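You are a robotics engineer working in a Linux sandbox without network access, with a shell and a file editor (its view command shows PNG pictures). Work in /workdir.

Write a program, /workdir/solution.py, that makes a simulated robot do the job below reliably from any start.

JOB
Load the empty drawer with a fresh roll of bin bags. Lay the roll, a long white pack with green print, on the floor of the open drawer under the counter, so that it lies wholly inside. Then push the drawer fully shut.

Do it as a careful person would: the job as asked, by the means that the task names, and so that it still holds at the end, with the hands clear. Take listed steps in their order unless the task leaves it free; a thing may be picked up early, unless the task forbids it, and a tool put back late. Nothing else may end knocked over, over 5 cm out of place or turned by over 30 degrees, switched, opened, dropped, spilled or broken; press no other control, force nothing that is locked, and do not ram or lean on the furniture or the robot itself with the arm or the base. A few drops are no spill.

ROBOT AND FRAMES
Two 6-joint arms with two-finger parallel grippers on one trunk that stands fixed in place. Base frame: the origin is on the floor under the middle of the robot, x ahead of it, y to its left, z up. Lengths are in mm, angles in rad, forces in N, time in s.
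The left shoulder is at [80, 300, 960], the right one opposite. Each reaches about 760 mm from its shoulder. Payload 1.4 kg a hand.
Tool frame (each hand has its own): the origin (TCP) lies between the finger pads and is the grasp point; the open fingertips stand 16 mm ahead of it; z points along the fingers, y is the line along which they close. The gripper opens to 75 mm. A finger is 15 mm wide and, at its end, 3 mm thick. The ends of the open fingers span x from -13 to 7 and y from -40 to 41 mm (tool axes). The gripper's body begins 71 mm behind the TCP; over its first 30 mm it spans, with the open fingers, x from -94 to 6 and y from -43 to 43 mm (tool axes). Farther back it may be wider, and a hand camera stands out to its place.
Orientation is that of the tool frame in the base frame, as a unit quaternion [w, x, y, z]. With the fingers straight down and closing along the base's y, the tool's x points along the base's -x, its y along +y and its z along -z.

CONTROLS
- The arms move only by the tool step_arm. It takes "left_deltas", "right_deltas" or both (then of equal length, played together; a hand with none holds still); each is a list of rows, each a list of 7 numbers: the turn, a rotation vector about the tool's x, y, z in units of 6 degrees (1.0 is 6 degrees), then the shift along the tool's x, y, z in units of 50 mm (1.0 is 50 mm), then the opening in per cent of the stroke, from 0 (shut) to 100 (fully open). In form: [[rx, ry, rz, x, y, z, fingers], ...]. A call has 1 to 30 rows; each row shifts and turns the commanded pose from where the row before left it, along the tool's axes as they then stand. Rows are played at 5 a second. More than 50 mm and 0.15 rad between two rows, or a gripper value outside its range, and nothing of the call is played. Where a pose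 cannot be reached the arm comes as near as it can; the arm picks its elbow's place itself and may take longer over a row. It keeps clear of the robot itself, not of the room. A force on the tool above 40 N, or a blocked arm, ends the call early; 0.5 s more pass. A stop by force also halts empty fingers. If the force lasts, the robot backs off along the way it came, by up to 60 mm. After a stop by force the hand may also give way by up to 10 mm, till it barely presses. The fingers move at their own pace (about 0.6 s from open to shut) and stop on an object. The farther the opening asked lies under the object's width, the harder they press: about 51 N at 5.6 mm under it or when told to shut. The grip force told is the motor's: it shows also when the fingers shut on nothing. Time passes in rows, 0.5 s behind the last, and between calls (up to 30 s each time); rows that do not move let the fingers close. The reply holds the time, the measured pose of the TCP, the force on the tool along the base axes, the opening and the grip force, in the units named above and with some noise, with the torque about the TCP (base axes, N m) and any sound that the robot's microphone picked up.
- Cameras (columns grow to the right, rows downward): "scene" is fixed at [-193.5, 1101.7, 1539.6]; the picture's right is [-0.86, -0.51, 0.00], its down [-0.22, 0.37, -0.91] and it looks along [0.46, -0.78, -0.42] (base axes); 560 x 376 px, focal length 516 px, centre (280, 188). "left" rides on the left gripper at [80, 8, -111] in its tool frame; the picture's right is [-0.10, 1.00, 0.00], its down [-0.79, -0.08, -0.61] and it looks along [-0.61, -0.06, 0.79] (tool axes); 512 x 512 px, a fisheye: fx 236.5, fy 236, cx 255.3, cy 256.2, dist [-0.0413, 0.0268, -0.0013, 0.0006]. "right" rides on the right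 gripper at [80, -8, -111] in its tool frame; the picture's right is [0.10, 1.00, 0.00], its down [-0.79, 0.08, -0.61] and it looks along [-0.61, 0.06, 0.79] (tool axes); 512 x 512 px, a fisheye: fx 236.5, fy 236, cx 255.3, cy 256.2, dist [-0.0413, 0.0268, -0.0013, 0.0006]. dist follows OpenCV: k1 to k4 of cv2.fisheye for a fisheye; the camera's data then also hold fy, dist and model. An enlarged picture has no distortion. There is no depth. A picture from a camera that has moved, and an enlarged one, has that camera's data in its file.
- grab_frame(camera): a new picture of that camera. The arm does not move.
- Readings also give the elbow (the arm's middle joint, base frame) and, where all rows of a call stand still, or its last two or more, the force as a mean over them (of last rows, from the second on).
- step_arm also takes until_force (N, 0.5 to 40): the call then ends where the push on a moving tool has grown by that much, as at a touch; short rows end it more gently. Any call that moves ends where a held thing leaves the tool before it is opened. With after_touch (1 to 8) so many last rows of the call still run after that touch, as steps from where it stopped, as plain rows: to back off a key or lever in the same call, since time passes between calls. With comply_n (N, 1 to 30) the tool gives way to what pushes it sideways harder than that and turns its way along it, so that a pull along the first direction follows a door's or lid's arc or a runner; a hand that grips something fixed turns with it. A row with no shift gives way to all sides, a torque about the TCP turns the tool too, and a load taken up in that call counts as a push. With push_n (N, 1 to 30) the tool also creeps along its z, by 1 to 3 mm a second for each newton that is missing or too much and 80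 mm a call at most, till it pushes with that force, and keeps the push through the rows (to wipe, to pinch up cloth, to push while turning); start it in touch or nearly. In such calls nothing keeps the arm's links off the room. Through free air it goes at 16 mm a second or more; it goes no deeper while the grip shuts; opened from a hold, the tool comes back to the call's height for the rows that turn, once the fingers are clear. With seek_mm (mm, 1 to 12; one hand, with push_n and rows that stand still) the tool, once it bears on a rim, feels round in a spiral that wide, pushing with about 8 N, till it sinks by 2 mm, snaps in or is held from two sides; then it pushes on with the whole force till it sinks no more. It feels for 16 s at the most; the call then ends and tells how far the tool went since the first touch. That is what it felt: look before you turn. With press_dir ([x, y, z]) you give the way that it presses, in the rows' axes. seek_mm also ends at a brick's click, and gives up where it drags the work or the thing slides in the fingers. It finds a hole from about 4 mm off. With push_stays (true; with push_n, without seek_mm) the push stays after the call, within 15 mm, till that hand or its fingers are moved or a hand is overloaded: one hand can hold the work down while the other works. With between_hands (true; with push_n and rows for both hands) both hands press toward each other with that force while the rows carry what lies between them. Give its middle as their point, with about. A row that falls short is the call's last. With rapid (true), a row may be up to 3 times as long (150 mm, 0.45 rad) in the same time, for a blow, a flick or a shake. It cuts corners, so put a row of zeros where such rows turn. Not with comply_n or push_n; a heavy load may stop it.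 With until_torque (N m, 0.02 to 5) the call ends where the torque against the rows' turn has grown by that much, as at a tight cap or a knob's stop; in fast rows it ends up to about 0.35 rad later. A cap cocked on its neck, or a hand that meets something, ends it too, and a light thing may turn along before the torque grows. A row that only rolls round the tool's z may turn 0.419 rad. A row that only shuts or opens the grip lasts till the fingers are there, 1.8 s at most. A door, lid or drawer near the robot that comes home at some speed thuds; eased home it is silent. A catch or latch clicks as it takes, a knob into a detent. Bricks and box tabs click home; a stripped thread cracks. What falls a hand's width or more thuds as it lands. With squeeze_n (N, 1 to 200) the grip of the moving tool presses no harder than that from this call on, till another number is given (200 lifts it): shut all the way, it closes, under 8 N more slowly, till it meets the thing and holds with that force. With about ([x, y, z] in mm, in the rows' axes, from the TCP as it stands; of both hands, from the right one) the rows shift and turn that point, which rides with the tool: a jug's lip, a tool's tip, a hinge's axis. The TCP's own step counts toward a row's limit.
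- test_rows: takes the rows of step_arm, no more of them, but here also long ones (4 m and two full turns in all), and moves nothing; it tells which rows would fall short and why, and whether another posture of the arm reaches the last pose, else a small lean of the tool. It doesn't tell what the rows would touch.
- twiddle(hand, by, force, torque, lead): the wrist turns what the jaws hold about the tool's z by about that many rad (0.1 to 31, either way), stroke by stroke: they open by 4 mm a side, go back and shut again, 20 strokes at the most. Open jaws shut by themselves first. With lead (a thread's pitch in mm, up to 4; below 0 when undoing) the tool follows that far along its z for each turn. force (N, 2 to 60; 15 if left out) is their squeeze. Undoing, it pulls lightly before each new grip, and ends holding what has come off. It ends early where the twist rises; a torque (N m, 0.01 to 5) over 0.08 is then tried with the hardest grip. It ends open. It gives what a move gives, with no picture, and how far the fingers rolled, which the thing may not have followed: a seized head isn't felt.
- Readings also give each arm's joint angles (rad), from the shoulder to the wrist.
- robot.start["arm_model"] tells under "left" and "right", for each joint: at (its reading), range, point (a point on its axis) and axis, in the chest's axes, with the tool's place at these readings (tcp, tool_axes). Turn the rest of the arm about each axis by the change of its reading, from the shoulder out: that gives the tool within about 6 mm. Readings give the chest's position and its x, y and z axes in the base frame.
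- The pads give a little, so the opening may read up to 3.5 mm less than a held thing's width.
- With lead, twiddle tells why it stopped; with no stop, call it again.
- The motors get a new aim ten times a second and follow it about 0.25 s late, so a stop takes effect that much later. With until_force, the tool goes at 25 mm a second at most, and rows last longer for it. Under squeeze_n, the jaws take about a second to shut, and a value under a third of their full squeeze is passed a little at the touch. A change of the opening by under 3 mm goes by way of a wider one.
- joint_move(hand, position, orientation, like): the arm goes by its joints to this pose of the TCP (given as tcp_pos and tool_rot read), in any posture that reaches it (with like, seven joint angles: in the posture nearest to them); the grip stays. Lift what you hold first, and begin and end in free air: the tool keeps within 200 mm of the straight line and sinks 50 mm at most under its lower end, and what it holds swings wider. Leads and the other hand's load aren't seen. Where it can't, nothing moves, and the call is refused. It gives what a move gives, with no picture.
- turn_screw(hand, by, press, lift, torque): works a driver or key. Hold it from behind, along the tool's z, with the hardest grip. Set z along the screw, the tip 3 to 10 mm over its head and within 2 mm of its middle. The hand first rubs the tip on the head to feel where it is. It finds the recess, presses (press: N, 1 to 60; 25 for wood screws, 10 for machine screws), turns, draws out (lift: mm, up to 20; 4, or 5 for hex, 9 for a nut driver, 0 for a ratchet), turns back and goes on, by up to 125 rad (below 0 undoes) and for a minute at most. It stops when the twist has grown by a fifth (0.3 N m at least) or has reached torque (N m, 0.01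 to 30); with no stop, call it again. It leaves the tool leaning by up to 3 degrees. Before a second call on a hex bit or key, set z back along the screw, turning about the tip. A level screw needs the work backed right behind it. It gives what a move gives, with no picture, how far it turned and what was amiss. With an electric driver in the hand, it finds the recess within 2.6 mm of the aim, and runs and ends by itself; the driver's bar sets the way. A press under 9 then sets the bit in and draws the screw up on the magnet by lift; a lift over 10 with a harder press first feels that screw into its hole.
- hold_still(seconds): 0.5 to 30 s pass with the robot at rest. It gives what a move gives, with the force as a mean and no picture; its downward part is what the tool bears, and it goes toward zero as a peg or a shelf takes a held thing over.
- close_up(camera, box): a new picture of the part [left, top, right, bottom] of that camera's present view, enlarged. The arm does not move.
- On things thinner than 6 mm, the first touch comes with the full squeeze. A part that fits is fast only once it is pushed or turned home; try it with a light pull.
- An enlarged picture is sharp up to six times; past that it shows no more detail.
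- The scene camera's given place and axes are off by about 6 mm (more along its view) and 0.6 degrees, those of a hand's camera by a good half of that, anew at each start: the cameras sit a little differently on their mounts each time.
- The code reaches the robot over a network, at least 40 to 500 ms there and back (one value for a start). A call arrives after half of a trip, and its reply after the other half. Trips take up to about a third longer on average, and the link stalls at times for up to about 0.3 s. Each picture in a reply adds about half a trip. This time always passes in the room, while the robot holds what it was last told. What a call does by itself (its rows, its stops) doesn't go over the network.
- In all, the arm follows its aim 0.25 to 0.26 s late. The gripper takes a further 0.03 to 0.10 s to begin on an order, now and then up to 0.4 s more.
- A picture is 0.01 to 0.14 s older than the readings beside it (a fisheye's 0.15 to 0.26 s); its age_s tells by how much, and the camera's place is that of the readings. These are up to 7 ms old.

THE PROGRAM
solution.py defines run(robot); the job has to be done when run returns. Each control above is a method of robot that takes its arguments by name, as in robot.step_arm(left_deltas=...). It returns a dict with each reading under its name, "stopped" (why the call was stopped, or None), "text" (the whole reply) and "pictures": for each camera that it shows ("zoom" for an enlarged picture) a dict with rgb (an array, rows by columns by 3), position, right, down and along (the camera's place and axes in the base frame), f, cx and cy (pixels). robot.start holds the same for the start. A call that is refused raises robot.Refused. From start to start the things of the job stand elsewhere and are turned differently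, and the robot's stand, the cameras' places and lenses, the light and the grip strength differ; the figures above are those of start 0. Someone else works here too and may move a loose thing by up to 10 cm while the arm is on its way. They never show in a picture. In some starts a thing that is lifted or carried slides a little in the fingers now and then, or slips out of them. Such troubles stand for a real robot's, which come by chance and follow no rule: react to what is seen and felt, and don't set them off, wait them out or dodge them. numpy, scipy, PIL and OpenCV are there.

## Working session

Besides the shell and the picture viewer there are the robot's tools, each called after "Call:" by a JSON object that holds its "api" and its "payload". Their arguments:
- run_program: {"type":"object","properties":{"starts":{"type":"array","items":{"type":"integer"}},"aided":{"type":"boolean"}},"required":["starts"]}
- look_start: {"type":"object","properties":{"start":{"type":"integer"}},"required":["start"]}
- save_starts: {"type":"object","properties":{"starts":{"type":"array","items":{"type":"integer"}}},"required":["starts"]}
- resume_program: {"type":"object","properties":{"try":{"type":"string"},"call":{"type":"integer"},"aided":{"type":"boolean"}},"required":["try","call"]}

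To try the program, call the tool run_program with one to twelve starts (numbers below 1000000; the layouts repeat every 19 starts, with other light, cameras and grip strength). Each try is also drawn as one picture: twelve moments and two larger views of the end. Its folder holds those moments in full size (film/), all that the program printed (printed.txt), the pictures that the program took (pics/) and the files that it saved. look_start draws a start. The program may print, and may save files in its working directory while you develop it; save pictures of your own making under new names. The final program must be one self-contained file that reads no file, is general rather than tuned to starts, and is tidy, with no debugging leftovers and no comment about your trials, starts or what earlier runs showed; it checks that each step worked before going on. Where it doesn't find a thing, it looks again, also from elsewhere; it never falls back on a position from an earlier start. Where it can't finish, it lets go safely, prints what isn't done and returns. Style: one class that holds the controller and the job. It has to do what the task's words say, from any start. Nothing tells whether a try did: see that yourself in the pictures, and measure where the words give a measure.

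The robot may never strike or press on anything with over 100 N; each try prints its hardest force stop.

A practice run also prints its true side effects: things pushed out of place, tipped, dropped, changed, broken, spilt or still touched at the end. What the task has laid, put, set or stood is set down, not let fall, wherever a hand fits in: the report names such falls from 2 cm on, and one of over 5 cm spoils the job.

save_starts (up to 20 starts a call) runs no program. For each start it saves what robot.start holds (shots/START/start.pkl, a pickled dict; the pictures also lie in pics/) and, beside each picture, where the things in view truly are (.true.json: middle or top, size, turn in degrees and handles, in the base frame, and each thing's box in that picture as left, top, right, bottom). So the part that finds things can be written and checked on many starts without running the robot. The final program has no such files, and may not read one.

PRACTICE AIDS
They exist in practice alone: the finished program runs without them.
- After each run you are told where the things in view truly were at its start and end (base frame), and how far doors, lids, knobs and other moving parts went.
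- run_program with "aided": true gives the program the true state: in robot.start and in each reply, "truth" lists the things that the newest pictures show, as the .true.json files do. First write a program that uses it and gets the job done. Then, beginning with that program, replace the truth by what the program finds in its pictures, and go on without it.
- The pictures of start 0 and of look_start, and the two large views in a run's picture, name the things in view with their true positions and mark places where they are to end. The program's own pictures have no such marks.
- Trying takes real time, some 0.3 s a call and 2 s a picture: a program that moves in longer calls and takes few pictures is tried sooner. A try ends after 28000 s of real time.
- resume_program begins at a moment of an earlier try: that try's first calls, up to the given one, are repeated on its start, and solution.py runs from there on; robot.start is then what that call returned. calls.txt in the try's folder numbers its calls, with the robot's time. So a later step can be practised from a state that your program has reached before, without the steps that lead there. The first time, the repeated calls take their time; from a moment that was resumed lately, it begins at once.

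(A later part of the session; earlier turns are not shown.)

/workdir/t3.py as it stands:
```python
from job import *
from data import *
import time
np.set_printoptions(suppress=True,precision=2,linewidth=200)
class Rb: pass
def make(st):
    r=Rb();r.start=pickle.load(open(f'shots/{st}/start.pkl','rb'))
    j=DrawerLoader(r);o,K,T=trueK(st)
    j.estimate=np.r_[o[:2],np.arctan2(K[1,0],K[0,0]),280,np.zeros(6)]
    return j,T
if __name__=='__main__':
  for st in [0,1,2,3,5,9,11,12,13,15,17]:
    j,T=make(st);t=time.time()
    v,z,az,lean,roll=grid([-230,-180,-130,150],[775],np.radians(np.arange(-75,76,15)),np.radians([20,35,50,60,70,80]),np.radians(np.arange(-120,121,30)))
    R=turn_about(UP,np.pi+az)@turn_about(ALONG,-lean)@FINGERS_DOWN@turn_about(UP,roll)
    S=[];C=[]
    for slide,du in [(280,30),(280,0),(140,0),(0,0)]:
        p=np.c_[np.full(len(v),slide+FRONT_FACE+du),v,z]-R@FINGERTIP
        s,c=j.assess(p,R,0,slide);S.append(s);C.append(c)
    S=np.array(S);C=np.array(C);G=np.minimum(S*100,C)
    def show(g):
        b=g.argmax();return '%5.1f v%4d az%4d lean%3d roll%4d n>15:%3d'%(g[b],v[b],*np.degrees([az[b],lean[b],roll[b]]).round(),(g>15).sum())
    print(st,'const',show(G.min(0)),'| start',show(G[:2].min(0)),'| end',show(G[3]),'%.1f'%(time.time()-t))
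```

```bash
cd /workdir && sed -n 420,1000p job.py
```

```text
        picture = self.robot.grab_frame(camera=self.hand)["pictures"][self.hand]
        position, axes = self.read_pose()
        camera_axes = np.column_stack([picture["right"], picture["down"], picture["along"]])
        view = SimpleNamespace(picture=picture, position=position, axes=axes,
                               eye=axes.T @ (picture["position"] - position),
                               eye_axes=axes.T @ camera_axes)

        rgb = cv2.GaussianBlur(np.asarray(picture["rgb"], np.float32), (0, 0), 0.8)
        free = np.zeros(rgb.shape[:2], np.uint8)
        cv2.circle(free, (round(picture["cx"]), round(picture["cy"])), round(1.1 * picture["f"]), 1, -1)
        for hull in hand_hulls(self.reading("finger_gap")):
            points = np.linspace(hull[:, None], hull[None], 6).reshape(-1, 3)
            pixels = to_pixels(picture, (points - view.eye) @ view.eye_axes)
            cv2.fillConvexPoly(free, cv2.convexHull(pixels.astype(np.int32)), 0)
        view.free = cv2.erode(free, np.ones((9, 9), np.uint8)).astype(np.float32)

        view.logs = np.log(rgb + 8)
        brightness = rgb.max(2)
        chroma = -np.diff(view.logs, axis=2)
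        if self.white is None:
            lit = chroma[(view.free > 0) & (brightness > 60) & (brightness < 245)]
            warmth = lit.sum(1)
            low, high = np.percentile(warmth, [2, 12])
            self.white = np.median(lit[(warmth >= low) & (warmth <= high)], 0)
            self.warmth = max(0.5, np.percentile((lit - self.white) @ TONE, 93))
        chroma -= self.white * np.clip((255 - brightness) / 20, 0, 1)[..., None]
        red, yellow = chroma[..., 0], chroma[..., 1]
        view.tone = (chroma @ TONE / self.warmth).astype(np.float32)
        view.warm = np.clip(view.tone / 0.6 - 0.4, 0, 1) * view.free
        view.green = ((red < -0.04) & (yellow - red > 0.16)) * view.free
        view.colour = np.dstack([red, yellow, 0.6 * view.logs.mean(2)])
        return view

    def camera(self, view, estimate=None):
        """The camera's true place and axes in the counter frame."""
        position, axes = self.to_true(view.position, view.axes, estimate)
        return position + axes @ view.eye, axes @ view.eye_axes

    def project(self, view, points, estimate=None):
        eye, axes = self.camera(view, estimate)
        return to_pixels(view.picture, (points - eye) @ axes)

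    def outline(self, view, estimate):
        """The points of the counter's and the drawer's edges at which the tone should change."""
        boxes = furniture(estimate[SLIDE])
        points, tangents, sliding = [], [], []
        for index, (_, low, high) in enumerate(boxes[:6]):
            for axis, ends in product(range(3), product((low, high), repeat=2)):
                run = np.arange(low[axis] + 8, high[axis] - 4, 12.0)
                edge = np.zeros((len(run), 3))
                edge[:, axis] = run
                for other, end in zip(np.delete(range(3), axis), ends):
                    edge[:, other] = end[other]
                points += list(edge)
                tangents += [np.eye(3)[axis]] * len(run)
                sliding += [index > 0] * len(run)
        points, tangents, sliding = np.array(points), np.array(tangents), np.array(sliding)

        eye, axes = self.camera(view, estimate)
        rays, distance = unit(points - eye), np.linalg.norm(points - eye, axis=1)
        across = unit(np.cross(rays, tangents))
        ahead, ahead_distance = first_hit(boxes, eye, rays + 0.002 * across)
        behind, behind_distance = first_hit(boxes, eye, rays - 0.002 * across)
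        pixels = self.project(view, points, estimate)
        tangent = self.project(view, points + tangents, estimate) - pixels
        normals = unit(tangent[:, ::-1] * [1, -1])
        side = self.project(view, points + across, estimate) - pixels
        normals *= np.sign((side * normals).sum(1))[:, None]
        keep = ((np.abs(ahead - behind) > 0.1) & (points[:, 0] > -450)
                & (np.abs(np.minimum(ahead_distance, behind_distance) - distance) < 10)
                & (sample(view.free, pixels[:, None])[:, 0] > 0.99))
        return SimpleNamespace(points=points[keep], sliding=sliding[keep], pixels=pixels[keep],
                               normals=normals[keep], ahead=ahead[keep], behind=behind[keep])

    @staticmethod
    def match_edges(view, edges, reach):
        """How many pixels along its normal each edge point is seen, and whether it is seen."""
        offsets = np.arange(-reach - 5, reach + 5.1, 0.5)
        lines = edges.pixels[:, None] + offsets[:, None] * edges.normals[:, None]
        share = (sample(view.tone, lines) - edges.behind[:, None]) / (edges.ahead - edges.behind)[:, None]
        share = uniform_filter1d(np.clip(share, 0, 1), 9, axis=1)
        free = uniform_filter1d(sample(view.free, lines), 13, axis=1)[:, 10:-10] > 0.99
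        rise = np.clip(share[:, 16:-4] - share[:, 4:-16], 0, 1) * free
        logs = sample(view.logs, lines)
        strength = rise ** 2 * (np.linalg.norm(logs[:, 11:-9] - logs[:, 9:-11], axis=2) + 0.02)
        offsets = offsets[10:-10]
        best = (strength * (1 - 0.4 * (offsets / reach) ** 2)).argmax(1)[:, None]
        peak = np.take_along_axis(strength, best, 1)
        weight = (np.abs(offsets - offsets[best]) <= 1.5) * np.clip(strength - 0.6 * peak, 0, None) + 1e-12
        return weight @ offsets / weight.sum(1), np.take_along_axis(rise, best, 1)[:, 0] > 0.4

    def fit_furniture(self, view, prior, doubt, reaches):
        """Draw the model's edges onto those of the picture, within the doubt about the prior."""
        whiten = np.linalg.inv(np.linalg.cholesky(doubt))
        estimate = prior
        for reach in reaches:
            edges = self.outline(view, estimate)
            if len(edges.points) < 30:
                return SimpleNamespace(good=False, matched=0)
            offsets, seen = self.match_edges(view, edges, reach)
            targets = (edges.pixels * edges.normals).sum(1) + offsets
            shut_points = edges.points - np.outer(edges.sliding, estimate[SLIDE] * OUT)

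            def misses(guess):
                points = shut_points + np.outer(edges.sliding, guess[SLIDE] * OUT)
                return ((self.project(view, points, guess) * edges.normals).sum(1) - targets)[seen]

            def residuals(guess):
                miss = misses(guess) / max(1, reach / 5)
                return np.r_[0.3 * np.sign(miss) * np.sqrt(np.log1p(miss ** 2)), whiten @ (guess - prior)]

            solution = least_squares(residuals, estimate, x_scale=np.sqrt(np.diag(doubt)),
                                     method="lm", max_nfev=200)
            estimate = solution.x
        matched = np.abs(misses(estimate)) < 2
        return SimpleNamespace(estimate=estimate, doubt=np.linalg.inv(solution.jac.T @ solution.jac),
                               matched=matched.sum(), on_drawer=edges.sliding[seen][matched].sum(),
                               good=matched.sum() > max(25, 0.45 * len(seen)))

    def search_furniture(self, view):
        """Find the counter and the drawer in a view without a guess; tell whether they are there."""
        tone = cv2.GaussianBlur(view.tone, (0, 0), 1.5)
        warm, white = np.clip((tone - 0.66) / 0.12, -1, 1), np.clip((0.22 - tone) / 0.12, -1, 1)
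        likeness = np.dstack([warm, white, -np.maximum(warm, white)]) * view.free[..., None]
        eye, eye_axes = view.position + view.axes @ view.eye, view.axes @ view.eye_axes

        def agreement(origins, heading, patches):
            score = 0
            for kind, weight, *spans in patches:
                points = origins[:, None] + np.column_stack(grid(*spans)) @ turn_about(UP, heading).T
                pixels = to_pixels(view.picture, ((points - eye) @ eye_axes).astype(np.float32))
                score += weight * sample(likeness, pixels)[..., kind].mean(1)
            return score

        span = np.linspace(-210, 210, 8)
        fixed = [(0, 28, (-25, -100, -200), np.linspace(-275, 275, 7), COUNTER_TOP),
                 (1, 27, (25, 80, 135), span[::2], 840),
                 (1, 8, (-20, -90, -180, -300), (-330, -420), COUNTER_TOP),
                 (2, 4, (-90, -20, 60, 140), 350, 880)]
        sliding = [(0, 14, FRONT_FACE - 8, span, 865), (1, 6, FRONT_FACE - 45, span, 865),
                   (2, 6, FRONT_FACE + 60, span, 865)]
        x, y = grid(np.arange(-390, 751, 30), np.arange(-750, 751, 30))
        origins = np.column_stack([x + eye[0], y + eye[1], 0 * x])
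        slides = np.arange(140.0, 480, 8)
        guesses = []
        for heading in np.radians(np.arange(0, 360, 6)):
            place = agreement(origins, heading, fixed)
            origin = origins[place.argmax()]
            front = agreement(origin + np.outer(slides, turn_about(UP, heading) @ OUT), heading, sliding)
            guesses.append((place.max() + front.max(), *origin[:2], heading, slides[front.argmax()]))

        fits = [self.fit_furniture(view, np.r_[guess[1:], np.zeros(6)], np.diag(FIRST_DOUBT ** 2),
                                   (28, 20, 14, 8, 5, 4))
                for guess in sorted(guesses, reverse=True)[:4]]
        best = max(fits, key=lambda fit: fit.matched)
        if not (best.good and best.matched > 90 and best.on_drawer > 30):
            return False
        self.estimate, self.doubt = best.estimate, best.doubt
        return True

    def look(self):
        """Take a view and bring the estimate up to date with it."""
        view = self.take_view()
        fading = np.r_[np.ones(7), np.full(3, 0.9)]
        drift = np.r_[0, 0, 0, 1, np.full(3, 0.011), np.full(3, 2.2)]
        prior = self.estimate * fading
        self.doubt = self.doubt * np.outer(fading, fading) + np.diag(drift ** 2)
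        view.fit = self.fit_furniture(view, prior, self.doubt, (16, 10, 6, 4))
        if view.fit.good:
            self.estimate, self.doubt = view.fit.estimate, view.fit.doubt
        return view

    # ---- seeing the roll ----

    def find_roll(self, view):
        """The roll's centre and axis on the counter or in the drawer, or None."""
        eye, axes = self.camera(view)
        pixels = np.argwhere(view.green)[:, ::-1].astype(float)
        rays = to_rays(view.picture, pixels) @ axes.T
        rays = rays[rays[:, 2] < -0.03][::1 + len(rays) // 2000]
        depth = first_hit(furniture(self.estimate[SLIDE]), eye, rays)[1]
        found = []
        for support, low, high in ((COUNTER_TOP, (-500, -400), (40, 320)),
                                   (DRAWER_FLOOR, (-250, -270), (self.estimate[SLIDE] - 30, 270))):
            distance = (support + ROLL_RADIUS - eye[2]) / rays[:, 2]
            spots = eye + distance[:, None] * rays
            within = ((spots[:, :2] > low) & (spots[:, :2] < high)).all(1)
            spots = spots[within & (distance > 0) & (depth > distance - 40)]
            if len(spots) >= 15:
                spots = spots[np.linspace(0, len(spots) - 1, 50).astype(int)]
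                crowd = (np.linalg.norm(spots[:, None] - spots, axis=2) < 90).sum(1)
                spots = spots[np.linalg.norm(spots - spots[crowd.argmax()], axis=1) < 200]
                found.append(self.fit_roll(view, spots))
        best = max(found, key=lambda roll: roll.score, default=None)
        return best if best and best.score > 0.5 else None

    def fit_roll(self, view, spots):
        """Search around spots of green print for the roll's outline."""
        middle = np.median(spots, 0)
        along, across, headings = grid(np.arange(-96, 97, 12), np.arange(-36, 37, 6),
                                       np.radians(np.arange(-90, 90, 7.5)))
        places = np.column_stack([along, across, headings])
        random = np.random.default_rng(0)
        for band, spread in ((7, 1.0), (5, 0.6), (4, 0.4), (3, 0.25), (3, 0.0)):
            frames = turn_about(UP, places[:, 2])
            centres = middle + np.einsum("nij,nj->ni", frames[..., :2], places[:, :2])
            scores = self.score_rolls(view, spots, centres, frames, band)
            best = np.argsort(-scores)[:30]
            places = np.repeat(places[best], 20, 0)
            places += spread * random.normal(0, (10, 4, 0.08), places.shape)
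        return SimpleNamespace(centre=centres[best].mean(0), axis=frames[best[0], :, 0], score=scores.max())

    def score_rolls(self, view, spots, centres, frames, band):
        """How well the outlines of rolls at these places explain the picture: 1 at best."""
        eye, eye_axes = self.camera(view)
        count = len(centres)
        corners = unit(centres[:, None] + roll_shape() @ frames.swapaxes(1, 2) - eye)
        ahead = unit(corners.mean(1))
        aside = unit(np.cross(ahead, frames[..., 0]))
        facing = np.stack([aside, np.cross(ahead, aside), ahead], 2)
        angles = np.linspace(0, 2 * np.pi, 33)
        compass = np.array([np.cos(angles), np.sin(angles)])

        def extent(rays):
            seen = rays @ facing
            return seen[..., :2] / np.maximum(seen[..., 2:], 0.05) @ compass

        reach = extent(corners)
        polygon = np.take_along_axis(corners, reach.argmax(1)[..., None], 1)
        run = np.cumsum(np.linalg.norm(np.diff(polygon, axis=1, prepend=polygon[:, :1]), axis=2), 1)
        run = run / (run[:, -1:] + 1e-9) + 2 * np.arange(count)[:, None]
        marks = (np.arange(40) + 0.5) / 40 + 2 * np.arange(count)[:, None]
        rim = unit(np.dstack([np.interp(marks, run.ravel(), part.ravel()) for part in np.moveaxis(polygon, 2, 0)]))
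        outward = unit(np.cross(np.roll(rim, -1, 1) - np.roll(rim, 1, 1), rim))
        distance = np.linalg.norm(centres - eye, axis=1)[:, None, None]
        outward *= np.maximum(band / distance, 2 / view.picture["f"])
        inner, outer, core = (to_pixels(view.picture, rays @ eye_axes)
                              for rays in (rim - outward, rim + outward, rim + ahead[:, None]))

        contrast = np.linalg.norm(sample(view.colour, inner) - sample(view.colour, outer), axis=2)
        free = np.minimum(sample(view.free, inner), sample(view.free, outer))
        edge = np.tanh(contrast / 0.35) * (1 - sample(view.warm, inner)) * (1 - sample(view.green, outer))
        edge = (free * edge + (1 - free) * 0.3).mean(1)
        beyond = (extent(unit(spots - eye)) - reach.max(1, keepdims=True)).max(2) * distance[..., 0]
        covered = np.clip(1 - beyond / band, 0, 1).mean(1)
        return 0.7 * edge + 0.3 * covered - 0.3 * sample(view.warm, core).mean(1)

    def lies_in_drawer(self, roll):
        u, v, z = roll.centre
        depth, width, _ = roll_extent(roll.axis)
        return (z < COUNTER_TOP and u + depth < self.estimate[SLIDE] + FRONT_WALL + 12
                and abs(v) + width < DRAWER_HALF_WIDTH + 12)

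    # ---- planning ----

    @staticmethod
    def grasp_poses(roll, grips):
        """Tool poses for grips (side, lean along the roll, tilt round it, offset along it).

        The third result is how far beyond the roll's axis the lower fingertip has room to go.
        """
        side, lean, tilt, offset = grips.T
        heading = np.arctan2(side * roll.axis[1], side * roll.axis[0])
        upright = turn_about(UP, heading) @ FINGERS_DOWN @ turn_about(OUT, tilt)
        tip = 16 * np.cos(lean) + np.maximum(7 * np.sin(lean), -13 * np.sin(lean))
        room = (ROLL_RADIUS - 4 - (OPEN / 2 + 3) * np.abs(np.sin(tilt))) / np.cos(tilt)
        sink = np.clip(room, 7, tip) - tip
        positions = roll.centre + offset[..., None] * roll.axis + sink[..., None] * upright[..., 2]
        return positions, upright @ turn_about(ALONG, -lean), room

    def plan_grip(self, roll, least_clearance):
        """The most upright and central grip in reach from which the roll can be laid, or None."""
        grips = np.column_stack(grid((-1, 1), np.radians(np.arange(-30, 56, 7)),
                                     np.radians(np.arange(-35, 36, 7)), (-36, -18, 0, 18, 36)))
        positions, axes, room = self.grasp_poses(roll, grips)
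        back = -STANDOFF * axes[..., 2]
        slack, clear = self.assess([positions, positions + LIFT * UP, positions + back / 2, positions + back],
                                   axes, OPEN)
        _, lean, tilt, offset = grips.T
        cost = (2 * (lean - 0.25) ** 2 + 2 * tilt ** 2 + (offset / 35) ** 2 + 0.4 * np.clip(7 - room, 0, None)
                + 4 * shortfall(slack, 0.4) + 6 * shortfall(clear, 25))
        usable = np.flatnonzero((slack > 0.03) & (clear > least_clearance))
        return next((grips[index] for index in usable[np.argsort(cost[usable])][:12]
                     if self.plan_laying(roll, positions[index], axes[index])), None)

    def plan_laying(self, roll, position, axes):
        """The poses by which the roll, held at this pose, gets to the drawer's floor, or None."""
        opening = self.estimate[SLIDE] + FRONT_WALL
        u, v, swivel, tilt = grid(np.linspace(55, opening - 55, 6), np.arange(-90, 91, 30),
                                  np.radians(np.arange(-30, 31, 15)), np.radians((-15, 0, 15)))
        swivel += (np.arctan2(roll.axis[0], roll.axis[1]) + np.pi / 2) % np.pi - np.pi / 2
        change = turn_about(UP, swivel) @ turn_about(roll.axis, tilt)
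        extent = roll_extent(change @ roll.axis)
        room = np.min([u - extent[:, 0], opening - u - extent[:, 0],
                       DRAWER_HALF_WIDTH - 10 - np.abs(v) - extent[:, 1]], axis=0)
        down = np.column_stack([u, v, np.full(len(u), DRAWER_FLOOR + ROLL_RADIUS)])
        down += change @ (position - roll.centre)
        down_axes = change @ axes
        over = down + (roll.centre[2] + LIFT - DRAWER_FLOOR - ROLL_RADIUS) * UP
        back = down - WITHDRAWAL * down_axes[..., 2]
        slack, clear = self.assess([down, over, (over + down) / 2, back, back + RISE * UP], down_axes, OPEN)
        lower_tip = OPEN / 2 * (np.abs(down_axes[:, 2, 1]) - abs(axes[2, 1]))
        cost = (4 * shortfall(slack, 0.4) + 6 * shortfall(clear, 30) + 6 * shortfall(room, 45)
                + 0.5 * swivel ** 2 + 4 * tilt ** 2 + 0.1 * np.clip(lower_tip, 0, None)
                + np.linalg.norm(over - position, axis=1) / 1000)
        cost[(slack < 0.03) | (clear < 8) | (room < 15)] = np.inf
        best = cost.argmin()
        if np.isinf(cost[best]):
            return None

        # The roll leaves the counter only where its whole length is over the drawer.
        way = [(position + LIFT * UP, axes)]
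        limit = DRAWER_HALF_WIDTH - ROLL_HALF_LENGTH - 20
        inward = position + LIFT * UP + (np.clip(roll.centre[1], -limit, limit) - roll.centre[1]) * ALONG
        if abs(roll.centre[1]) > limit and min(self.assess([inward[None]], axes[None], OPEN))[0] > 0.03:
            way.append((inward, axes))
        return way + [(over[best], down_axes[best]), (down[best], down_axes[best])]

    def plan_strokes(self):
        """Pushes on the drawer's front that go as far in as the arm can in one attitude, best first."""
        spots = np.array([(-220, 780), (-160, 780), (160, 780), (220, 780)]
                         + [(v, 845) for v in range(-210, 211, 70)], float)
        spot, bearing, lean, spin = grid(range(len(spots)), np.radians(np.arange(-40, 41, 20)),
                                         np.radians((25, 40, 55, 70, 80)),
                                         np.radians(np.arange(-150, 181, 30)))
        axes = attitude(np.pi + bearing, lean, spin)
        shut = np.column_stack([np.full(len(spot), FRONT_FACE), spots[spot.astype(int)]]) - axes @ FINGERTIP
        slide = self.estimate[SLIDE]
        margin = np.full(len(shut), np.inf)
        strokes = []
        for end in [slide, *(end for end in (200, 130, 65) if end < slide - 50), 0]:
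            alive = margin > 8
            stations = [shut[alive] + end * OUT]
            if end == slide:
                stations.append(shut[alive] + (slide + RUN_UP) * OUT)
            slack, clear = self.assess(stations, axes[alive], SHUT, end)
            margin[alive] = np.min([margin[alive], 100 * slack, clear], axis=0)
            if end < slide or end == 0:
                merit = np.minimum(margin, 21) + 0.01 * margin - 4 * bearing ** 2 - end / 50 + 3 * (end == 0)
                strokes += [SimpleNamespace(shut=shut[index], axes=axes[index], end=end, merit=merit[index])
                            for index in np.argsort(-merit)[:4] if margin[index] > 8]
        return sorted(strokes, key=lambda stroke: -stroke.merit)

    # ---- the job ----

    def survey(self):
        """Find the counter and the drawer, with the hand on whose side they stand."""
        for self.hand, side in (("left", 1), ("right", -1)):
            self.aim = position, axes = self.read_pose()
            self.gap = OPEN
            self.glide_read(np.r_[position[:2], max(position[2], COUNTER_TOP + 80)], axes)
            self.gap = SHUT
            shoulder = self.robot.start["arm_model"][self.hand]["point"][0]
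            for bearing in side * np.array([0, 0.4, -0.4]):
                position = np.r_[shoulder[:2], COUNTER_TOP + 220] + turn_about(UP, bearing) @ (330 * OUT)
                self.swing(self.inverse(position[None], attitude(bearing, 0.58, 0)[None])[0][0])
                self.white = None
                if self.search_furniture(self.take_view()) and side * self.estimate[1] > -100:
                    return
        raise RuntimeError("the open drawer was not found")

    def go_to_view(self, eye, target):
        """Bring the hand's camera to a place from which it faces a target; tell whether it did."""
        self.gap = SHUT
        axes = attitude(*grid(np.radians(np.arange(0, 360, 20)), np.radians((15, 35, 55, 75)),
                              np.radians(np.arange(-90, 91, 30))))
        positions = eye - axes @ HAND_CAMERA
        slack, clear = self.assess([positions], axes, SHUT)
        cost = shortfall(slack, 0.4) + shortfall(clear, 60) - axes[..., 2] @ unit(np.subtract(target, eye))
        return any(self.travel(positions[index], axes[index])
                   for index in np.argsort(cost)[:3] if slack[index] > 0.05 and clear[index] > 30)

    def seek_roll(self):
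        """Look for the roll from here, then from over the counter and from before the drawer."""
        shoulder = self.to_counter(np.array(self.robot.start["arm_model"][self.hand]["point"][0]))
        near = np.clip(shoulder[1], -120, 120)
        roll = self.find_roll(self.look())
        for eye, target in (((120, near, 1200), (0, 0, 880)),
                            ((self.estimate[SLIDE], near, 1040), (-30, 0, 790)),
                            ((140, 0, 1150), (0, -near, 880)),
                            ((40, 1.8 * near, 1200), (-150, near, 910))):
            if roll is None and self.go_to_view(eye, target):
                roll = self.find_roll(self.look())
        if roll is None:
            raise RuntimeError("the roll was not found")
        return roll

    def take_roll(self, roll, grip):
        """Shut the fingers on the roll; give it as last seen, or None after a miss."""
        self.gap = OPEN
        position, axes, _ = self.grasp_poses(roll, grip)
        if not self.travel(position - STANDOFF * axes[:, 2], axes):
            return None
        seen = self.find_roll(self.look())
        if seen is None or roll_change(roll, seen) > 22:
            return None
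        seen.axis *= np.sign(seen.axis @ roll.axis)
        roll = seen
        position, axes, _ = self.grasp_poses(roll, grip)
        self.glide(position - 0.7 * STANDOFF * axes[:, 2], axes, 10)
        for _ in range(3):
            lag = np.clip((position - self.pose()[0]) @ axes[:, 2], 0, None)
            if lag > 2:
                self.glide(position + (lag < 12) * lag * axes[:, 2], axes, 6, until_force=18)
        if np.linalg.norm(self.pose()[0] - position) < 12:
            seen = self.find_roll(self.look())
            if seen is None or seen.score < 0.7 or roll_change(roll, seen) < 22:
                self.set_fingers(SHUT)
                if self.grips_roll():
                    return roll
        self.let_go()
        return None

    def let_go(self):
        """Open the fingers, draw them back the way they point and raise the hand."""
        self.set_fingers(OPEN)
        position, axes = self.pose()
        self.glide(position - WITHDRAWAL * axes[:, 2], axes, 12)
        self.glide(position - WITHDRAWAL * axes[:, 2] + RISE * UP, axes)

    def lower_to_touch(self, position, axes):
        """Lower the held roll until it rests, which it should with the tool at this pose."""
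        for force in (8, 12, 16):
            self.glide(position - 20 * UP, axes, 5, until_force=force)
            if self.pose()[0][2] < position[2] + 6 or not self.grips_roll():
                return

    def lay_roll(self, roll):
        """Carry the gripped roll to the drawer's floor and let go; tell whether it was set down."""
        way = self.plan_laying(roll, *self.pose())
        if way is None:
            self.let_go()
            return False
        down, down_axes = way.pop()
        for position, axes in way + [(down + 25 * UP, down_axes)]:
            arrived = any(self.glide(position, axes, 16) or not self.grips_roll() for _ in range(3))
            if not self.grips_roll():
                position, axes = self.pose()
                self.glide(position + RISE * UP, axes)
                return False
            if not arrived:
                raise RuntimeError("the way to the drawer is blocked")
        self.lower_to_touch(down, down_axes)
        set_down = self.grips_roll()
        self.let_go()
        return set_down

    def load_drawer(self):
        """Lay the roll in the drawer, anew after a miss or a slip, until it is seen to lie there."""
        laid, inside_tries = False, 0
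        for _ in range(14):
            roll = self.seek_roll()
            inside = self.lies_in_drawer(roll)
            if inside and laid:
                return
            inside_tries += inside
            grip = self.plan_grip(roll, 15 if inside else 5)
            if inside and (grip is None or inside_tries > 4):
                print("The roll slipped into the drawer; it lies wholly inside and is left there.")
                return
            if grip is None:
                self.go_to_view((120, roll.centre[1], 1200), roll.centre)
                continue
            roll = self.take_roll(roll, grip)
            laid = roll is not None and self.lay_roll(roll)
        raise RuntimeError("the roll could not be gripped and carried")

    def push(self, stroke):
        """Push the drawer's front to the stroke's end and back off; tell whether it is home."""
        goal = stroke.shut + (stroke.end or -OVERTRAVEL) * OUT
        self.sounds = ""
        for force in (18, 20, 24, 28):
            before = self.pose()[0][0]
            whole_way = self.glide(goal, stroke.axes, 12, until_force=force)
            position = self.pose()[0]
            left = position[0] - stroke.shut[0]
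            home = left < 25 if "click" in self.sounds else left < 12 and before - position[0] < 2
            if home or whole_way:
                break
        self.estimate[SLIDE] = 0 if home else np.clip(left, 0, self.estimate[SLIDE])
        self.doubt[SLIDE, SLIDE] += 100
        self.glide(np.r_[position[0] + RUN_UP + 15, stroke.shut[1:]], stroke.axes, 12)
        return home

    def shut_drawer(self):
        """Push the drawer in with the shut fingers, in as many strokes as the arm's room asks."""
        self.gap = SHUT
        for _ in range(5):
            stroke = next((stroke for stroke in self.plan_strokes()
                           if self.travel(stroke.shut + (self.estimate[SLIDE] + RUN_UP) * OUT, stroke.axes)),
                          None)
            if stroke is None:
                raise RuntimeError("the drawer's front is out of reach")
            self.look()
            if self.push(stroke):
                return
            self.look()
        raise RuntimeError("the drawer does not go home")

    def retire(self):
        """Put down what the hand still holds, and take it clear of everything."""
        if self.grips_roll():
            position, axes = self.pose()
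            self.lower_to_touch(np.r_[position[:2], DRAWER_FLOOR + ROLL_RADIUS], axes)
            self.let_go()
        if self.estimate is not None:
            v = np.clip(self.pose()[0][1], -150, 150)
            self.go_to_view((200, v, 1200), (0, v, 880))

    def run(self):
        to_do = ["lay the roll in the drawer", "push the drawer shut"]
        try:
            self.survey()
            self.load_drawer()
            to_do.pop(0)
            self.shut_drawer()
            print("The roll lies in the drawer, and the drawer is shut.")
        except (RuntimeError, self.robot.Refused) as trouble:
            print(f"Not done: {'; '.join(to_do)} ({trouble}).")
        self.retire()


def run(robot):
    DrawerLoader(robot).run()
```

```bash
cd /workdir && cat dev.py sm.py; ls runs
```

```text
# ---------------- development wrapper ----------------
import pickle, time, traceback
class _Proxy:
    def __init__(s, robot):
        s._r = robot; s.start = robot.start; s.Refused = robot.Refused; s.log = []; s.job = None; s.truth = {}
        s.note(robot.start)
    def note(s, r):
        for t in r.get('truth') or []: s.truth[t['name']] = t
    def __getattr__(s, name):
        def f(**k):
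            r = getattr(s._r, name)(**k)
            s.note(r)
            j = s.job
            s.log.append((name, dict(est=None if j.estimate is None else j.estimate.copy(), doubt=j.doubt, white=j.white, hand=j.hand), k, dict(r)))
            if name == 'step_arm':
                h = j.hand
                rows = np.array(k.get(h + '_deltas'))
                odd = [l[:75] for l in r['text'].split('\n') if not l.startswith(('time', 'left_', 'right_', 'chest', 'left joints', 'right joints'))]
                p = j.to_true(np.array(r[h + '_tcp_pos']), np.eye(3))[0].round(1) if j.estimate is not None else r[h + '_tcp_pos']
                print('   #%d step n=%d t=%.1f K' % (len(s.log), len(rows), r['time']), p, 'F', r[h + '_contact_force'], 'gap', r[h + '_finger_gap'], {a: b for a, b in k.items() if 'deltas' not in a} or '', odd or '')
            return r
        return f
def _trace(cls, name, show):
    fn = getattr(cls, name)
    def g(self, *a, **k):
        t = time.process_time(); r = fn(self, *a, **k)
        print(name, '(%.1fs)' % (time.process_time() - t), show(self, a, r)); return r
    setattr(cls, name, g)
def _est(j):
    e = j.estimate
    if e is None: return ''
    out = 'xy %.0f %.0f head %.1f slide %.1f twist %s shift %s' % (e[0], e[1], np.degrees(e[2]), e[3], np.degrees(e[4:7]).round(1), e[7:].round(1))
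    d = j.robot.truth.get('dish cupboard drawer')
    if d:
        n = unit(np.array(d['axis'])); o = np.array(d['handles'][0]) - n * (d['now'] + 6.9)
        out += ' | true %.0f %.0f slide %.0f' % (o[0], o[1], d['now'])
    return out
def _roll(j, r):
    out = 'None' if r is None else '%s head %.1f score %.2f' % (r.centre.round(1), np.degrees(np.arctan2(r.axis[0], r.axis[1])) % 180, r.score)
    t = j.robot.truth.get('roll of trash bags'); d = j.robot.truth.get('dish cupboard drawer')
    if t and d:
        n = unit(np.array(d['axis'])); o = np.array(d['handles'][0]) - n * (d['now'] + 6.9); o[2] = 0
        K = np.c_[n, np.cross(UP, n), UP]; a = np.array([np.cos(np.radians(t['yaw'])), np.sin(np.radians(t['yaw'])), 0]) @ K
        out += ' | true %s head %.1f tilt %s' % (((t['centre'] - o) @ K).round(0), np.degrees(np.arctan2(a[0], a[1])) % 180, t['tilt'])
    return out
np.set_printoptions(suppress=True, linewidth=200)
_trace(DrawerLoader, 'search_furniture', lambda j, a, r: (r, _est(j)))
_trace(DrawerLoader, 'look', lambda j, a, r: '#%d good %s matched %d %s' % (len(j.robot.log), r.fit.good, r.fit.matched, _est(j)))
_trace(DrawerLoader, 'find_roll', lambda j, a, r: _roll(j, r))
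_trace(DrawerLoader, 'plan_grip', lambda j, a, r: r if r is None else (r * [1, 57.3, 57.3, 1]).round())
_trace(DrawerLoader, 'plan_laying', lambda j, a, r: r and (len(r), r[-1][0].round(), r[-1][1][:, 2].round(2), r[-1][1][:, 1].round(2)))
_trace(DrawerLoader, 'plan_strokes', lambda j, a, r: [(s.shut.round().tolist(), s.axes[:, 2].round(2).tolist(), s.end, round(float(s.merit), 1)) for s in r[:1]])
_trace(DrawerLoader, 'plan_way', lambda j, a, r: r and len(r))
_trace(DrawerLoader, 'push', lambda j, a, r: (r, _est(j)))
import builtins
_out = open('trace.txt', 'w')
def print(*a, **k):
    builtins.print(*a, **k, file=_out, flush=True)
    if str(a[0]).startswith(('Not done', 'The roll', 'Note')): builtins.print(*a)
def run(robot):
    p = _Proxy(robot); j = DrawerLoader(p); p.job = j
    try: j.run()
    finally: pickle.dump(p.log, open('log.pkl', 'wb'))
import sys,glob,re
for d in sorted(glob.glob('runs/'+sys.argv[1]+'_*'),key=lambda d:int(d.split('start')[-1])):
    T=open(d+'/trace.txt').read().split('\n');print('==',d[5:])
    for l in T:
        l=re.sub(r' \(\d+\.\ds\)','',l)
        if l.startswith(('find_roll','plan_grip','Not','The','push','plan_strokes')) or 'good False' in l or 'plan_way None' in l or ("['" in l): print('  ',l.strip()[:int(sys.argv[2]) if sys.argv[2:] else 150])
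002_start0
003_start13
003_start14
003_start2
003_start3
003_start5
003_start7
004_start0
005_start1
005_start11
005_start13
005_start2
005_start3
005_start5
006_start11
006_start15
006_start17
006_start2
006_start4
006_start9
```

```bash
cd /workdir && cat runs/006_start2/trace.txt | cut -c1-230 | tail -32; echo; cat runs/006_start4/trace.txt | cut -c1-230 | tail -24; ls runs/006_start2 runs/006_start2/pics runs/006_start2/film
```

```text
   #15 step n=4 t=31.1 K [ -19.4 -127.   989.3] F [0.9, 1.5, 2.5] gap 74.9  
   #16 step n=10 t=34.3 K [-32.9 -93.4 947.2] F [-11.4, -7.6, -2.7] gap 74.9 {'until_force': 18} 
   #17 step n=2 t=35.5 K [-34.3 -90.5 946.8] F [-3.9, -1.8, 0.3] gap 74.9 {'until_force': 18} 
look (0.2s) #19 good True matched 57 xy 629 435 head 225.0 slide 278.6 twist [-0.9 -1.  -2.1] shift [-0.8 -0.4  3.9] | true 632 435 slide 280
find_roll (0.9s) [-38.8 -91.1 937. ] head 176.5 score 0.85 | true [-35. -91. 937.] head 1.0 tilt 2
   #20 step n=5 t=39.9 K [-33.  -90.2 945.8] F [-3.2, -1.7, -0.2] gap 49.0  
plan_laying (0.5s) (3, array([ 81.,   1., 804.]), array([-0.28,  0.65, -0.71]), array([-0.93, -0.  ,  0.36]))
   #21 step n=4 t=42.0 K [-24.2 -94.5 970.2] F [-7.3, -3.8, -4.5] gap 49.0  
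   #22 step n=11 t=44.9 K [ 86.8  -6.  962.5] F [6.3, 2.2, -0.7] gap 48.9  
   #23 step n=11 t=47.8 K [ 87.5  -8.3 821.4] F [-1.1, -0.6, 1.1] gap 48.5  
   #24 step n=11 t=51.0 K [ 70.1   4.3 808. ] F [-1.2, -0.7, -0.3] gap 48.5 {'until_force': 8} ['stopped in row 11 (left hand): the force on the tool changed by as much as ']
   #25 step n=5 t=52.9 K [ 70.2   4.6 808. ] F [1.1, 0.1, 0.4] gap 74.7  
   #26 step n=5 t=54.6 K [ 82.9 -23.3 833.5] F [4.4, 0.3, -2.4] gap 74.7  
   #27 step n=5 t=56.3 K [ 89.2 -27.1 896.8] F [-1.6, -1.7, -1.8] gap 74.7  
look (0.3s) #29 good True matched 52 xy 630 436 head 225.2 slide 277.8 twist [-0.5 -1.1 -2.8] shift [-1.6 -1.2  2.7] | true 632 435 slide 280
find_roll (1.9s) [ 63.6   3.4 795. ] head 178.2 score 0.75 | true [ 66.   6. 794.] head 180.0 tilt 2
plan_strokes (2.1s) [([-16.0, 152.0, 781.0], [-0.93, 0.34, -0.17], 0, 23.8)]
plan_way (4.4s) 3
   #30 step n=10 t=69.2 K [ 105.5  152.5 1039.8] F [0.7, -0.1, 1.0] gap 0.0  
   #31 step n=13 t=72.5 K [ 349.8  247.5 1016.5] F [-0.8, 1.5, 2.5] gap 0.0  
   #32 step n=12 t=75.6 K [295.4 152.5 784.3] F [-1.8, 1.4, 1.9] gap 0.0  
look (0.3s) #34 good True matched 29 xy 630 436 head 225.0 slide 277.9 twist [-0.2 -1.1 -2.4] shift [-1.2 -1.2  1.8] | true 632 435 slide 280
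   #35 step n=30 t=89.7 K [ 24.  156.7 775.6] F [-3.2, 0.1, 1.3] gap 0.0 {'until_force': 18} ['stopped in row 22 (left hand): the force on the tool changed by as much as ']
   #36 step n=8 t=91.3 K [ 19.1 159.5 776.8] F [4.9, -1.8, -1.1] gap 0.0 {'until_force': 20} ['stopped in row 3 (left hand): the force on the tool changed by as much as w']
   #37 step n=8 t=94.0 K [-12.6 154.9 776.8] F [5.6, -0.8, -2.4] gap 0.0 {'until_force': 24} ['heard: click', 'stopped in row 5 (left hand): the force on the tool changed by as much as w']
   #38 step n=5 t=95.7 K [ 31.5 148.7 775. ] F [10.7, -1.1, -6.2] gap 0.0  
push (0.1s) (np.True_, 'xy 630 436 head 225.0 slide 0.0 twist [-0.2 -1.1 -2.4] shift [-1.2 -1.2  1.8] | true 631 435 slide 0')
The roll lies in the drawer, and the drawer is shut.
plan_way (3.7s) 3
   #39 step n=18 t=103.9 K [ 84.5 186.9 775.2] F [6.4, -1.0, -3.1] gap 0.0  
   #40 step n=16 t=107.8 K [ 65.5 164.3 897.8] F [-1.2, 0.1, -4.6] gap 0.0  
   #41 step n=21 t=112.8 K [  91.8  101.1 1128.6] F [-3.3, 0.3, -4.3] gap 0.0  

   #22 step n=15 t=45.8 K [ 81.3 -35.9 963.5] F [5.3, 1.8, -0.5] gap 48.9  
   #23 step n=11 t=48.6 K [ 82.1 -36.1 822.7] F [-0.2, 0.4, -0.7] gap 48.9  
   #24 step n=11 t=51.9 K [ 71.1 -29.1 800.8] F [0.4, 0.7, 1.0] gap 48.9 {'until_force': 8} ['stopped in row 11 (left hand): the force on the tool changed by as much as ']
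   #25 step n=5 t=53.7 K [ 69.7 -28.4 801.9] F [2.6, 0.4, 0.2] gap 74.9  
   #26 step n=5 t=55.3 K [ 84.9 -49.  833.2] F [5.7, 0.4, -1.6] gap 74.9  
   #27 step n=5 t=57.0 K [ 88.  -50.8 896.3] F [-0.1, -0.2, -1.8] gap 74.9  
look (0.4s) #29 good True matched 32 xy 633 443 head 227.5 slide 281.2 twist [ 2.2  1.  -2.3] shift [ -2.4   1.1 -12.1] | true 632 435 slide 280
find_roll (1.9s) [ 65.2 -29.  795. ] head 179.6 score 0.73 | true [ 64. -28. 794.] head 180.0 tilt 2
plan_strokes (2.1s) [([-16.0, 152.0, 781.0], [-0.93, 0.34, -0.17], 0, 23.8)]
plan_way (2.7s) 3
   #30 step n=11 t=68.3 K [ 105.6  139.1 1039.1] F [0.1, 0.2, -0.2] gap 0.1  
   #31 step n=14 t=71.8 K [ 355.3  234.7 1019.3] F [1.1, -0.3, 3.1] gap 0.1  
   #32 step n=12 t=74.8 K [297.5 153.6 784.2] F [-4.5, 2.7, 5.0] gap 0.1  
look (0.3s) #34 good False matched 0 xy 633 443 head 227.5 slide 281.2 twist [ 2.2  1.  -2.3] shift [ -2.4   1.1 -12.1] | true 632 435 slide 280
   #35 step n=30 t=89.1 K [  9.3 157.3 785.7] F [3.1, -1.4, -1.4] gap 0.1 {'until_force': 18} ['heard: click', 'stopped in row 24 (left hand): the force on the tool changed by as much as ']
   #36 step n=7 t=90.4 K [  9.4 156.2 779.7] F [4.7, -0.8, -1.9] gap 0.1 {'until_force': 20} ['stopped in row 3 (left hand): the force on the tool changed by as much as w']
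   #37 step n=7 t=91.7 K [  8.8 155.7 773.1] F [6.0, -0.4, -2.1] gap 0.1 {'until_force': 24} ['stopped in row 3 (left hand): the force on the tool changed by as much as w']
   #38 step n=5 t=93.4 K [ 52.7 150.8 775.6] F [7.3, -0.5, -4.6] gap 0.1  
push (0.0s) (np.True_, 'xy 633 443 head 227.5 slide 0.0 twist [ 2.2  1.  -2.3] shift [ -2.4   1.1 -12.1] | true 631 435 slide -0')
The roll lies in the drawer, and the drawer is shut.
plan_way (5.0s) 3
   #39 step n=18 t=102.9 K [ 70.3 202.9 897.7] F [4.7, -1.3, -1.4] gap 0.1  
   #40 step n=19 t=107.3 K [  62.7  174.2 1026.5] F [-0.9, 0.3, -3.7] gap 0.1  
   #41 step n=17 t=111.3 K [  73.9  108.9 1164.8] F [3.8, -1.1, -0.2] gap 0.1  
runs/006_start2:
calls.txt
film
film.png
log.pkl
pics
printed.txt
solution.py
trace.txt

runs/006_start2/film:
00_0s.png
01_6s.png
02_27s.png
03_34s.png
04_40s.png
05_48s.png
06_69s.png
07_76s.png
08_90s.png
09_96s.png
10_113s.png
11_113s.png

runs/006_start2/pics:
000_left.json
000_left.png
000_right.json
000_right.png
000_scene.json
000_scene.png
005_left.json
005_left.png
007_left.json
007_left.png
011_left.json
011_left.png
013_left.json
013_left.png
017_left.json
017_left.png
023_left.json
023_left.png
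036_left.json
036_left.png
043_left.json
043_left.png
```

```bash
cd /workdir && cat t9.py t7.py t8.py; cat data.py
```

```text
from t6 import *
def replay(d):
    st=int(d.split('start')[-1]);r=Rb();r.start=pickle.load(open(f'shots/{st%19}/start.pkl','rb'));j=DrawerLoader(r)
    L=pickle.load(open(d+'/log.pkl','rb'))
    for i,(name,tag,k,rep) in enumerate(L):
        if 'left_tcp_pos' in rep: r.read=rep
        if name=='grab_frame' and k['camera']=='left':
            r.pic=rep['pictures']['left'];v=j.take_view()
            nxt=L[min(i+1,len(L)-1)][1]
            if isinstance(nxt,str):
                if j.estimate is None: j.search_furniture(v)
                else: v=j.look()
            else: j.estimate=nxt['est'];j.doubt=nxt['doubt']
            yield i+1,j,v,tag,rep
if __name__=='__main__':
    want=list(map(int,sys.argv[2:]));ims=[]
    for i,j,v,tag,rep in replay(sys.argv[1]):
        if i in want:
            im=overlay(j,v,j.estimate);cv2.putText(im,str(i),(5,35),0,1.2,(0,255,255),2);ims.append(cv2.resize(im,(680,680),interpolation=cv2.INTER_AREA))
    while len(ims)%3: ims.append(ims[0]*0)
    cv2.imwrite('my/a.png',np.vstack([np.hstack(ims[i:i+3]) for i in range(0,len(ims),3)]))
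from t3 import *
import sys
for st in (map(int,sys.argv[1:]) if sys.argv[1:] else range(19)):
    j,T=make(st);o,K,_=trueK(st);t=T['roll of trash bags']
    a=np.array([np.cos(np.radians(t['yaw'])),np.sin(np.radians(t['yaw'])),0])@K
    roll=SimpleNamespace(centre=(t['centre']-o)@K,axis=a);t0=time.time()
    try:
        g=j.plan_grip(roll,5);p,R,room=j.grasp_poses(roll,g);s,c=j.assess([p[None]],R[None],OPEN)
        L=j.plan_laying(roll,p,R);s2,c2=j.assess([L[-1][0][None]],L[-1][1][None],OPEN)
        print(st,roll.centre.round(),'grip',(g*[1,57.3,57.3,1]).round(),'room %.0f slack %.2f clear %.0f'%(room,s[0],c[0]),'| lay',len(L),L[-1][0].round(),'%.2f %.0f'%(s2[0],c2[0]),'%.1fs'%(time.time()-t0),end=' ')
    except RuntimeError as e: print(st,e,end=' ')
    t0=time.time()
    while j.estimate[SLIDE]>0:
        S=j.plan_strokes()
        if not S: print('no stroke');break
        s=S[0];print('| push',s.shut[1:].round(),s.axes[:,2].round(1),s.end,'%.0f'%s.merit,end=' ');j.estimate[SLIDE]=s.end
    print('%.1fs'%(time.time()-t0))
from job import *
from data import *
import sys
np.set_printoptions(suppress=True,precision=1,linewidth=200)
d=sys.argv[1];st=int(d.split('start')[-1]);s=pickle.load(open(f'shots/{st%19}/start.pkl','rb'))
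L=pickle.load(open(d+'/log.pkl','rb'))
p=np.array(s['left_tcp_pos']);R=quat(s['left_tool_rot'])
for i,(name,tag,k,r) in enumerate(L):
    mv=np.zeros(3)
    if name=='step_arm':
        p0=p
        for row in np.array(k['left_deltas']):
            p=p+R@row[3:6]*50;R=R@turn(np.radians(row[:3]*6))
        mv=p-p0
    if 'left_tcp_pos' in r and int(sys.argv[2])<=i+1<=int(sys.argv[3]):
        print(i+1,name[:5],'move',mv,'got-cmd',r['left_tcp_pos']-p,np.degrees(turn_vector(quat(r['left_tool_rot'])@R.T)),'got',np.array(r['left_tcp_pos']),'F',r['left_contact_force'],'STOP' if r['stopped'] else '')
import pickle,glob,numpy as np
from scipy.spatial.transform import Rotation as Rot
def quat(q): return Rot.from_quat([q[1],q[2],q[3],q[0]]).as_matrix()
def trueK(st):
    import json
    T={}
    for c in ['scene','left','right']:
        for t in json.load(open(f'shots/{st%19}/pics/000_{c}.true.json'))['things']: T[t['name']]=t
    d=T['dish cupboard drawer'];n=np.array(d['axis']);n/=np.linalg.norm(n);v=np.cross([0,0,1],n)
    o=np.array(d['handles'][0])-n*286.9;o[2]=0
    return o,np.c_[n,v,[0,0,1]],T
def frames(pattern):
    for d in sorted(glob.glob(pattern)):
        st=int(d.split('start')[-1]);last=None;out=[]
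        for name,tag,k,r in pickle.load(open(d+'/log.pkl','rb')):
            if 'left_tcp_pos' in r:last=r
            if name=='grab_frame' and k['camera']=='left': out.append((r['pictures']['left'],last,r.get('truth')))
        yield st,out
```

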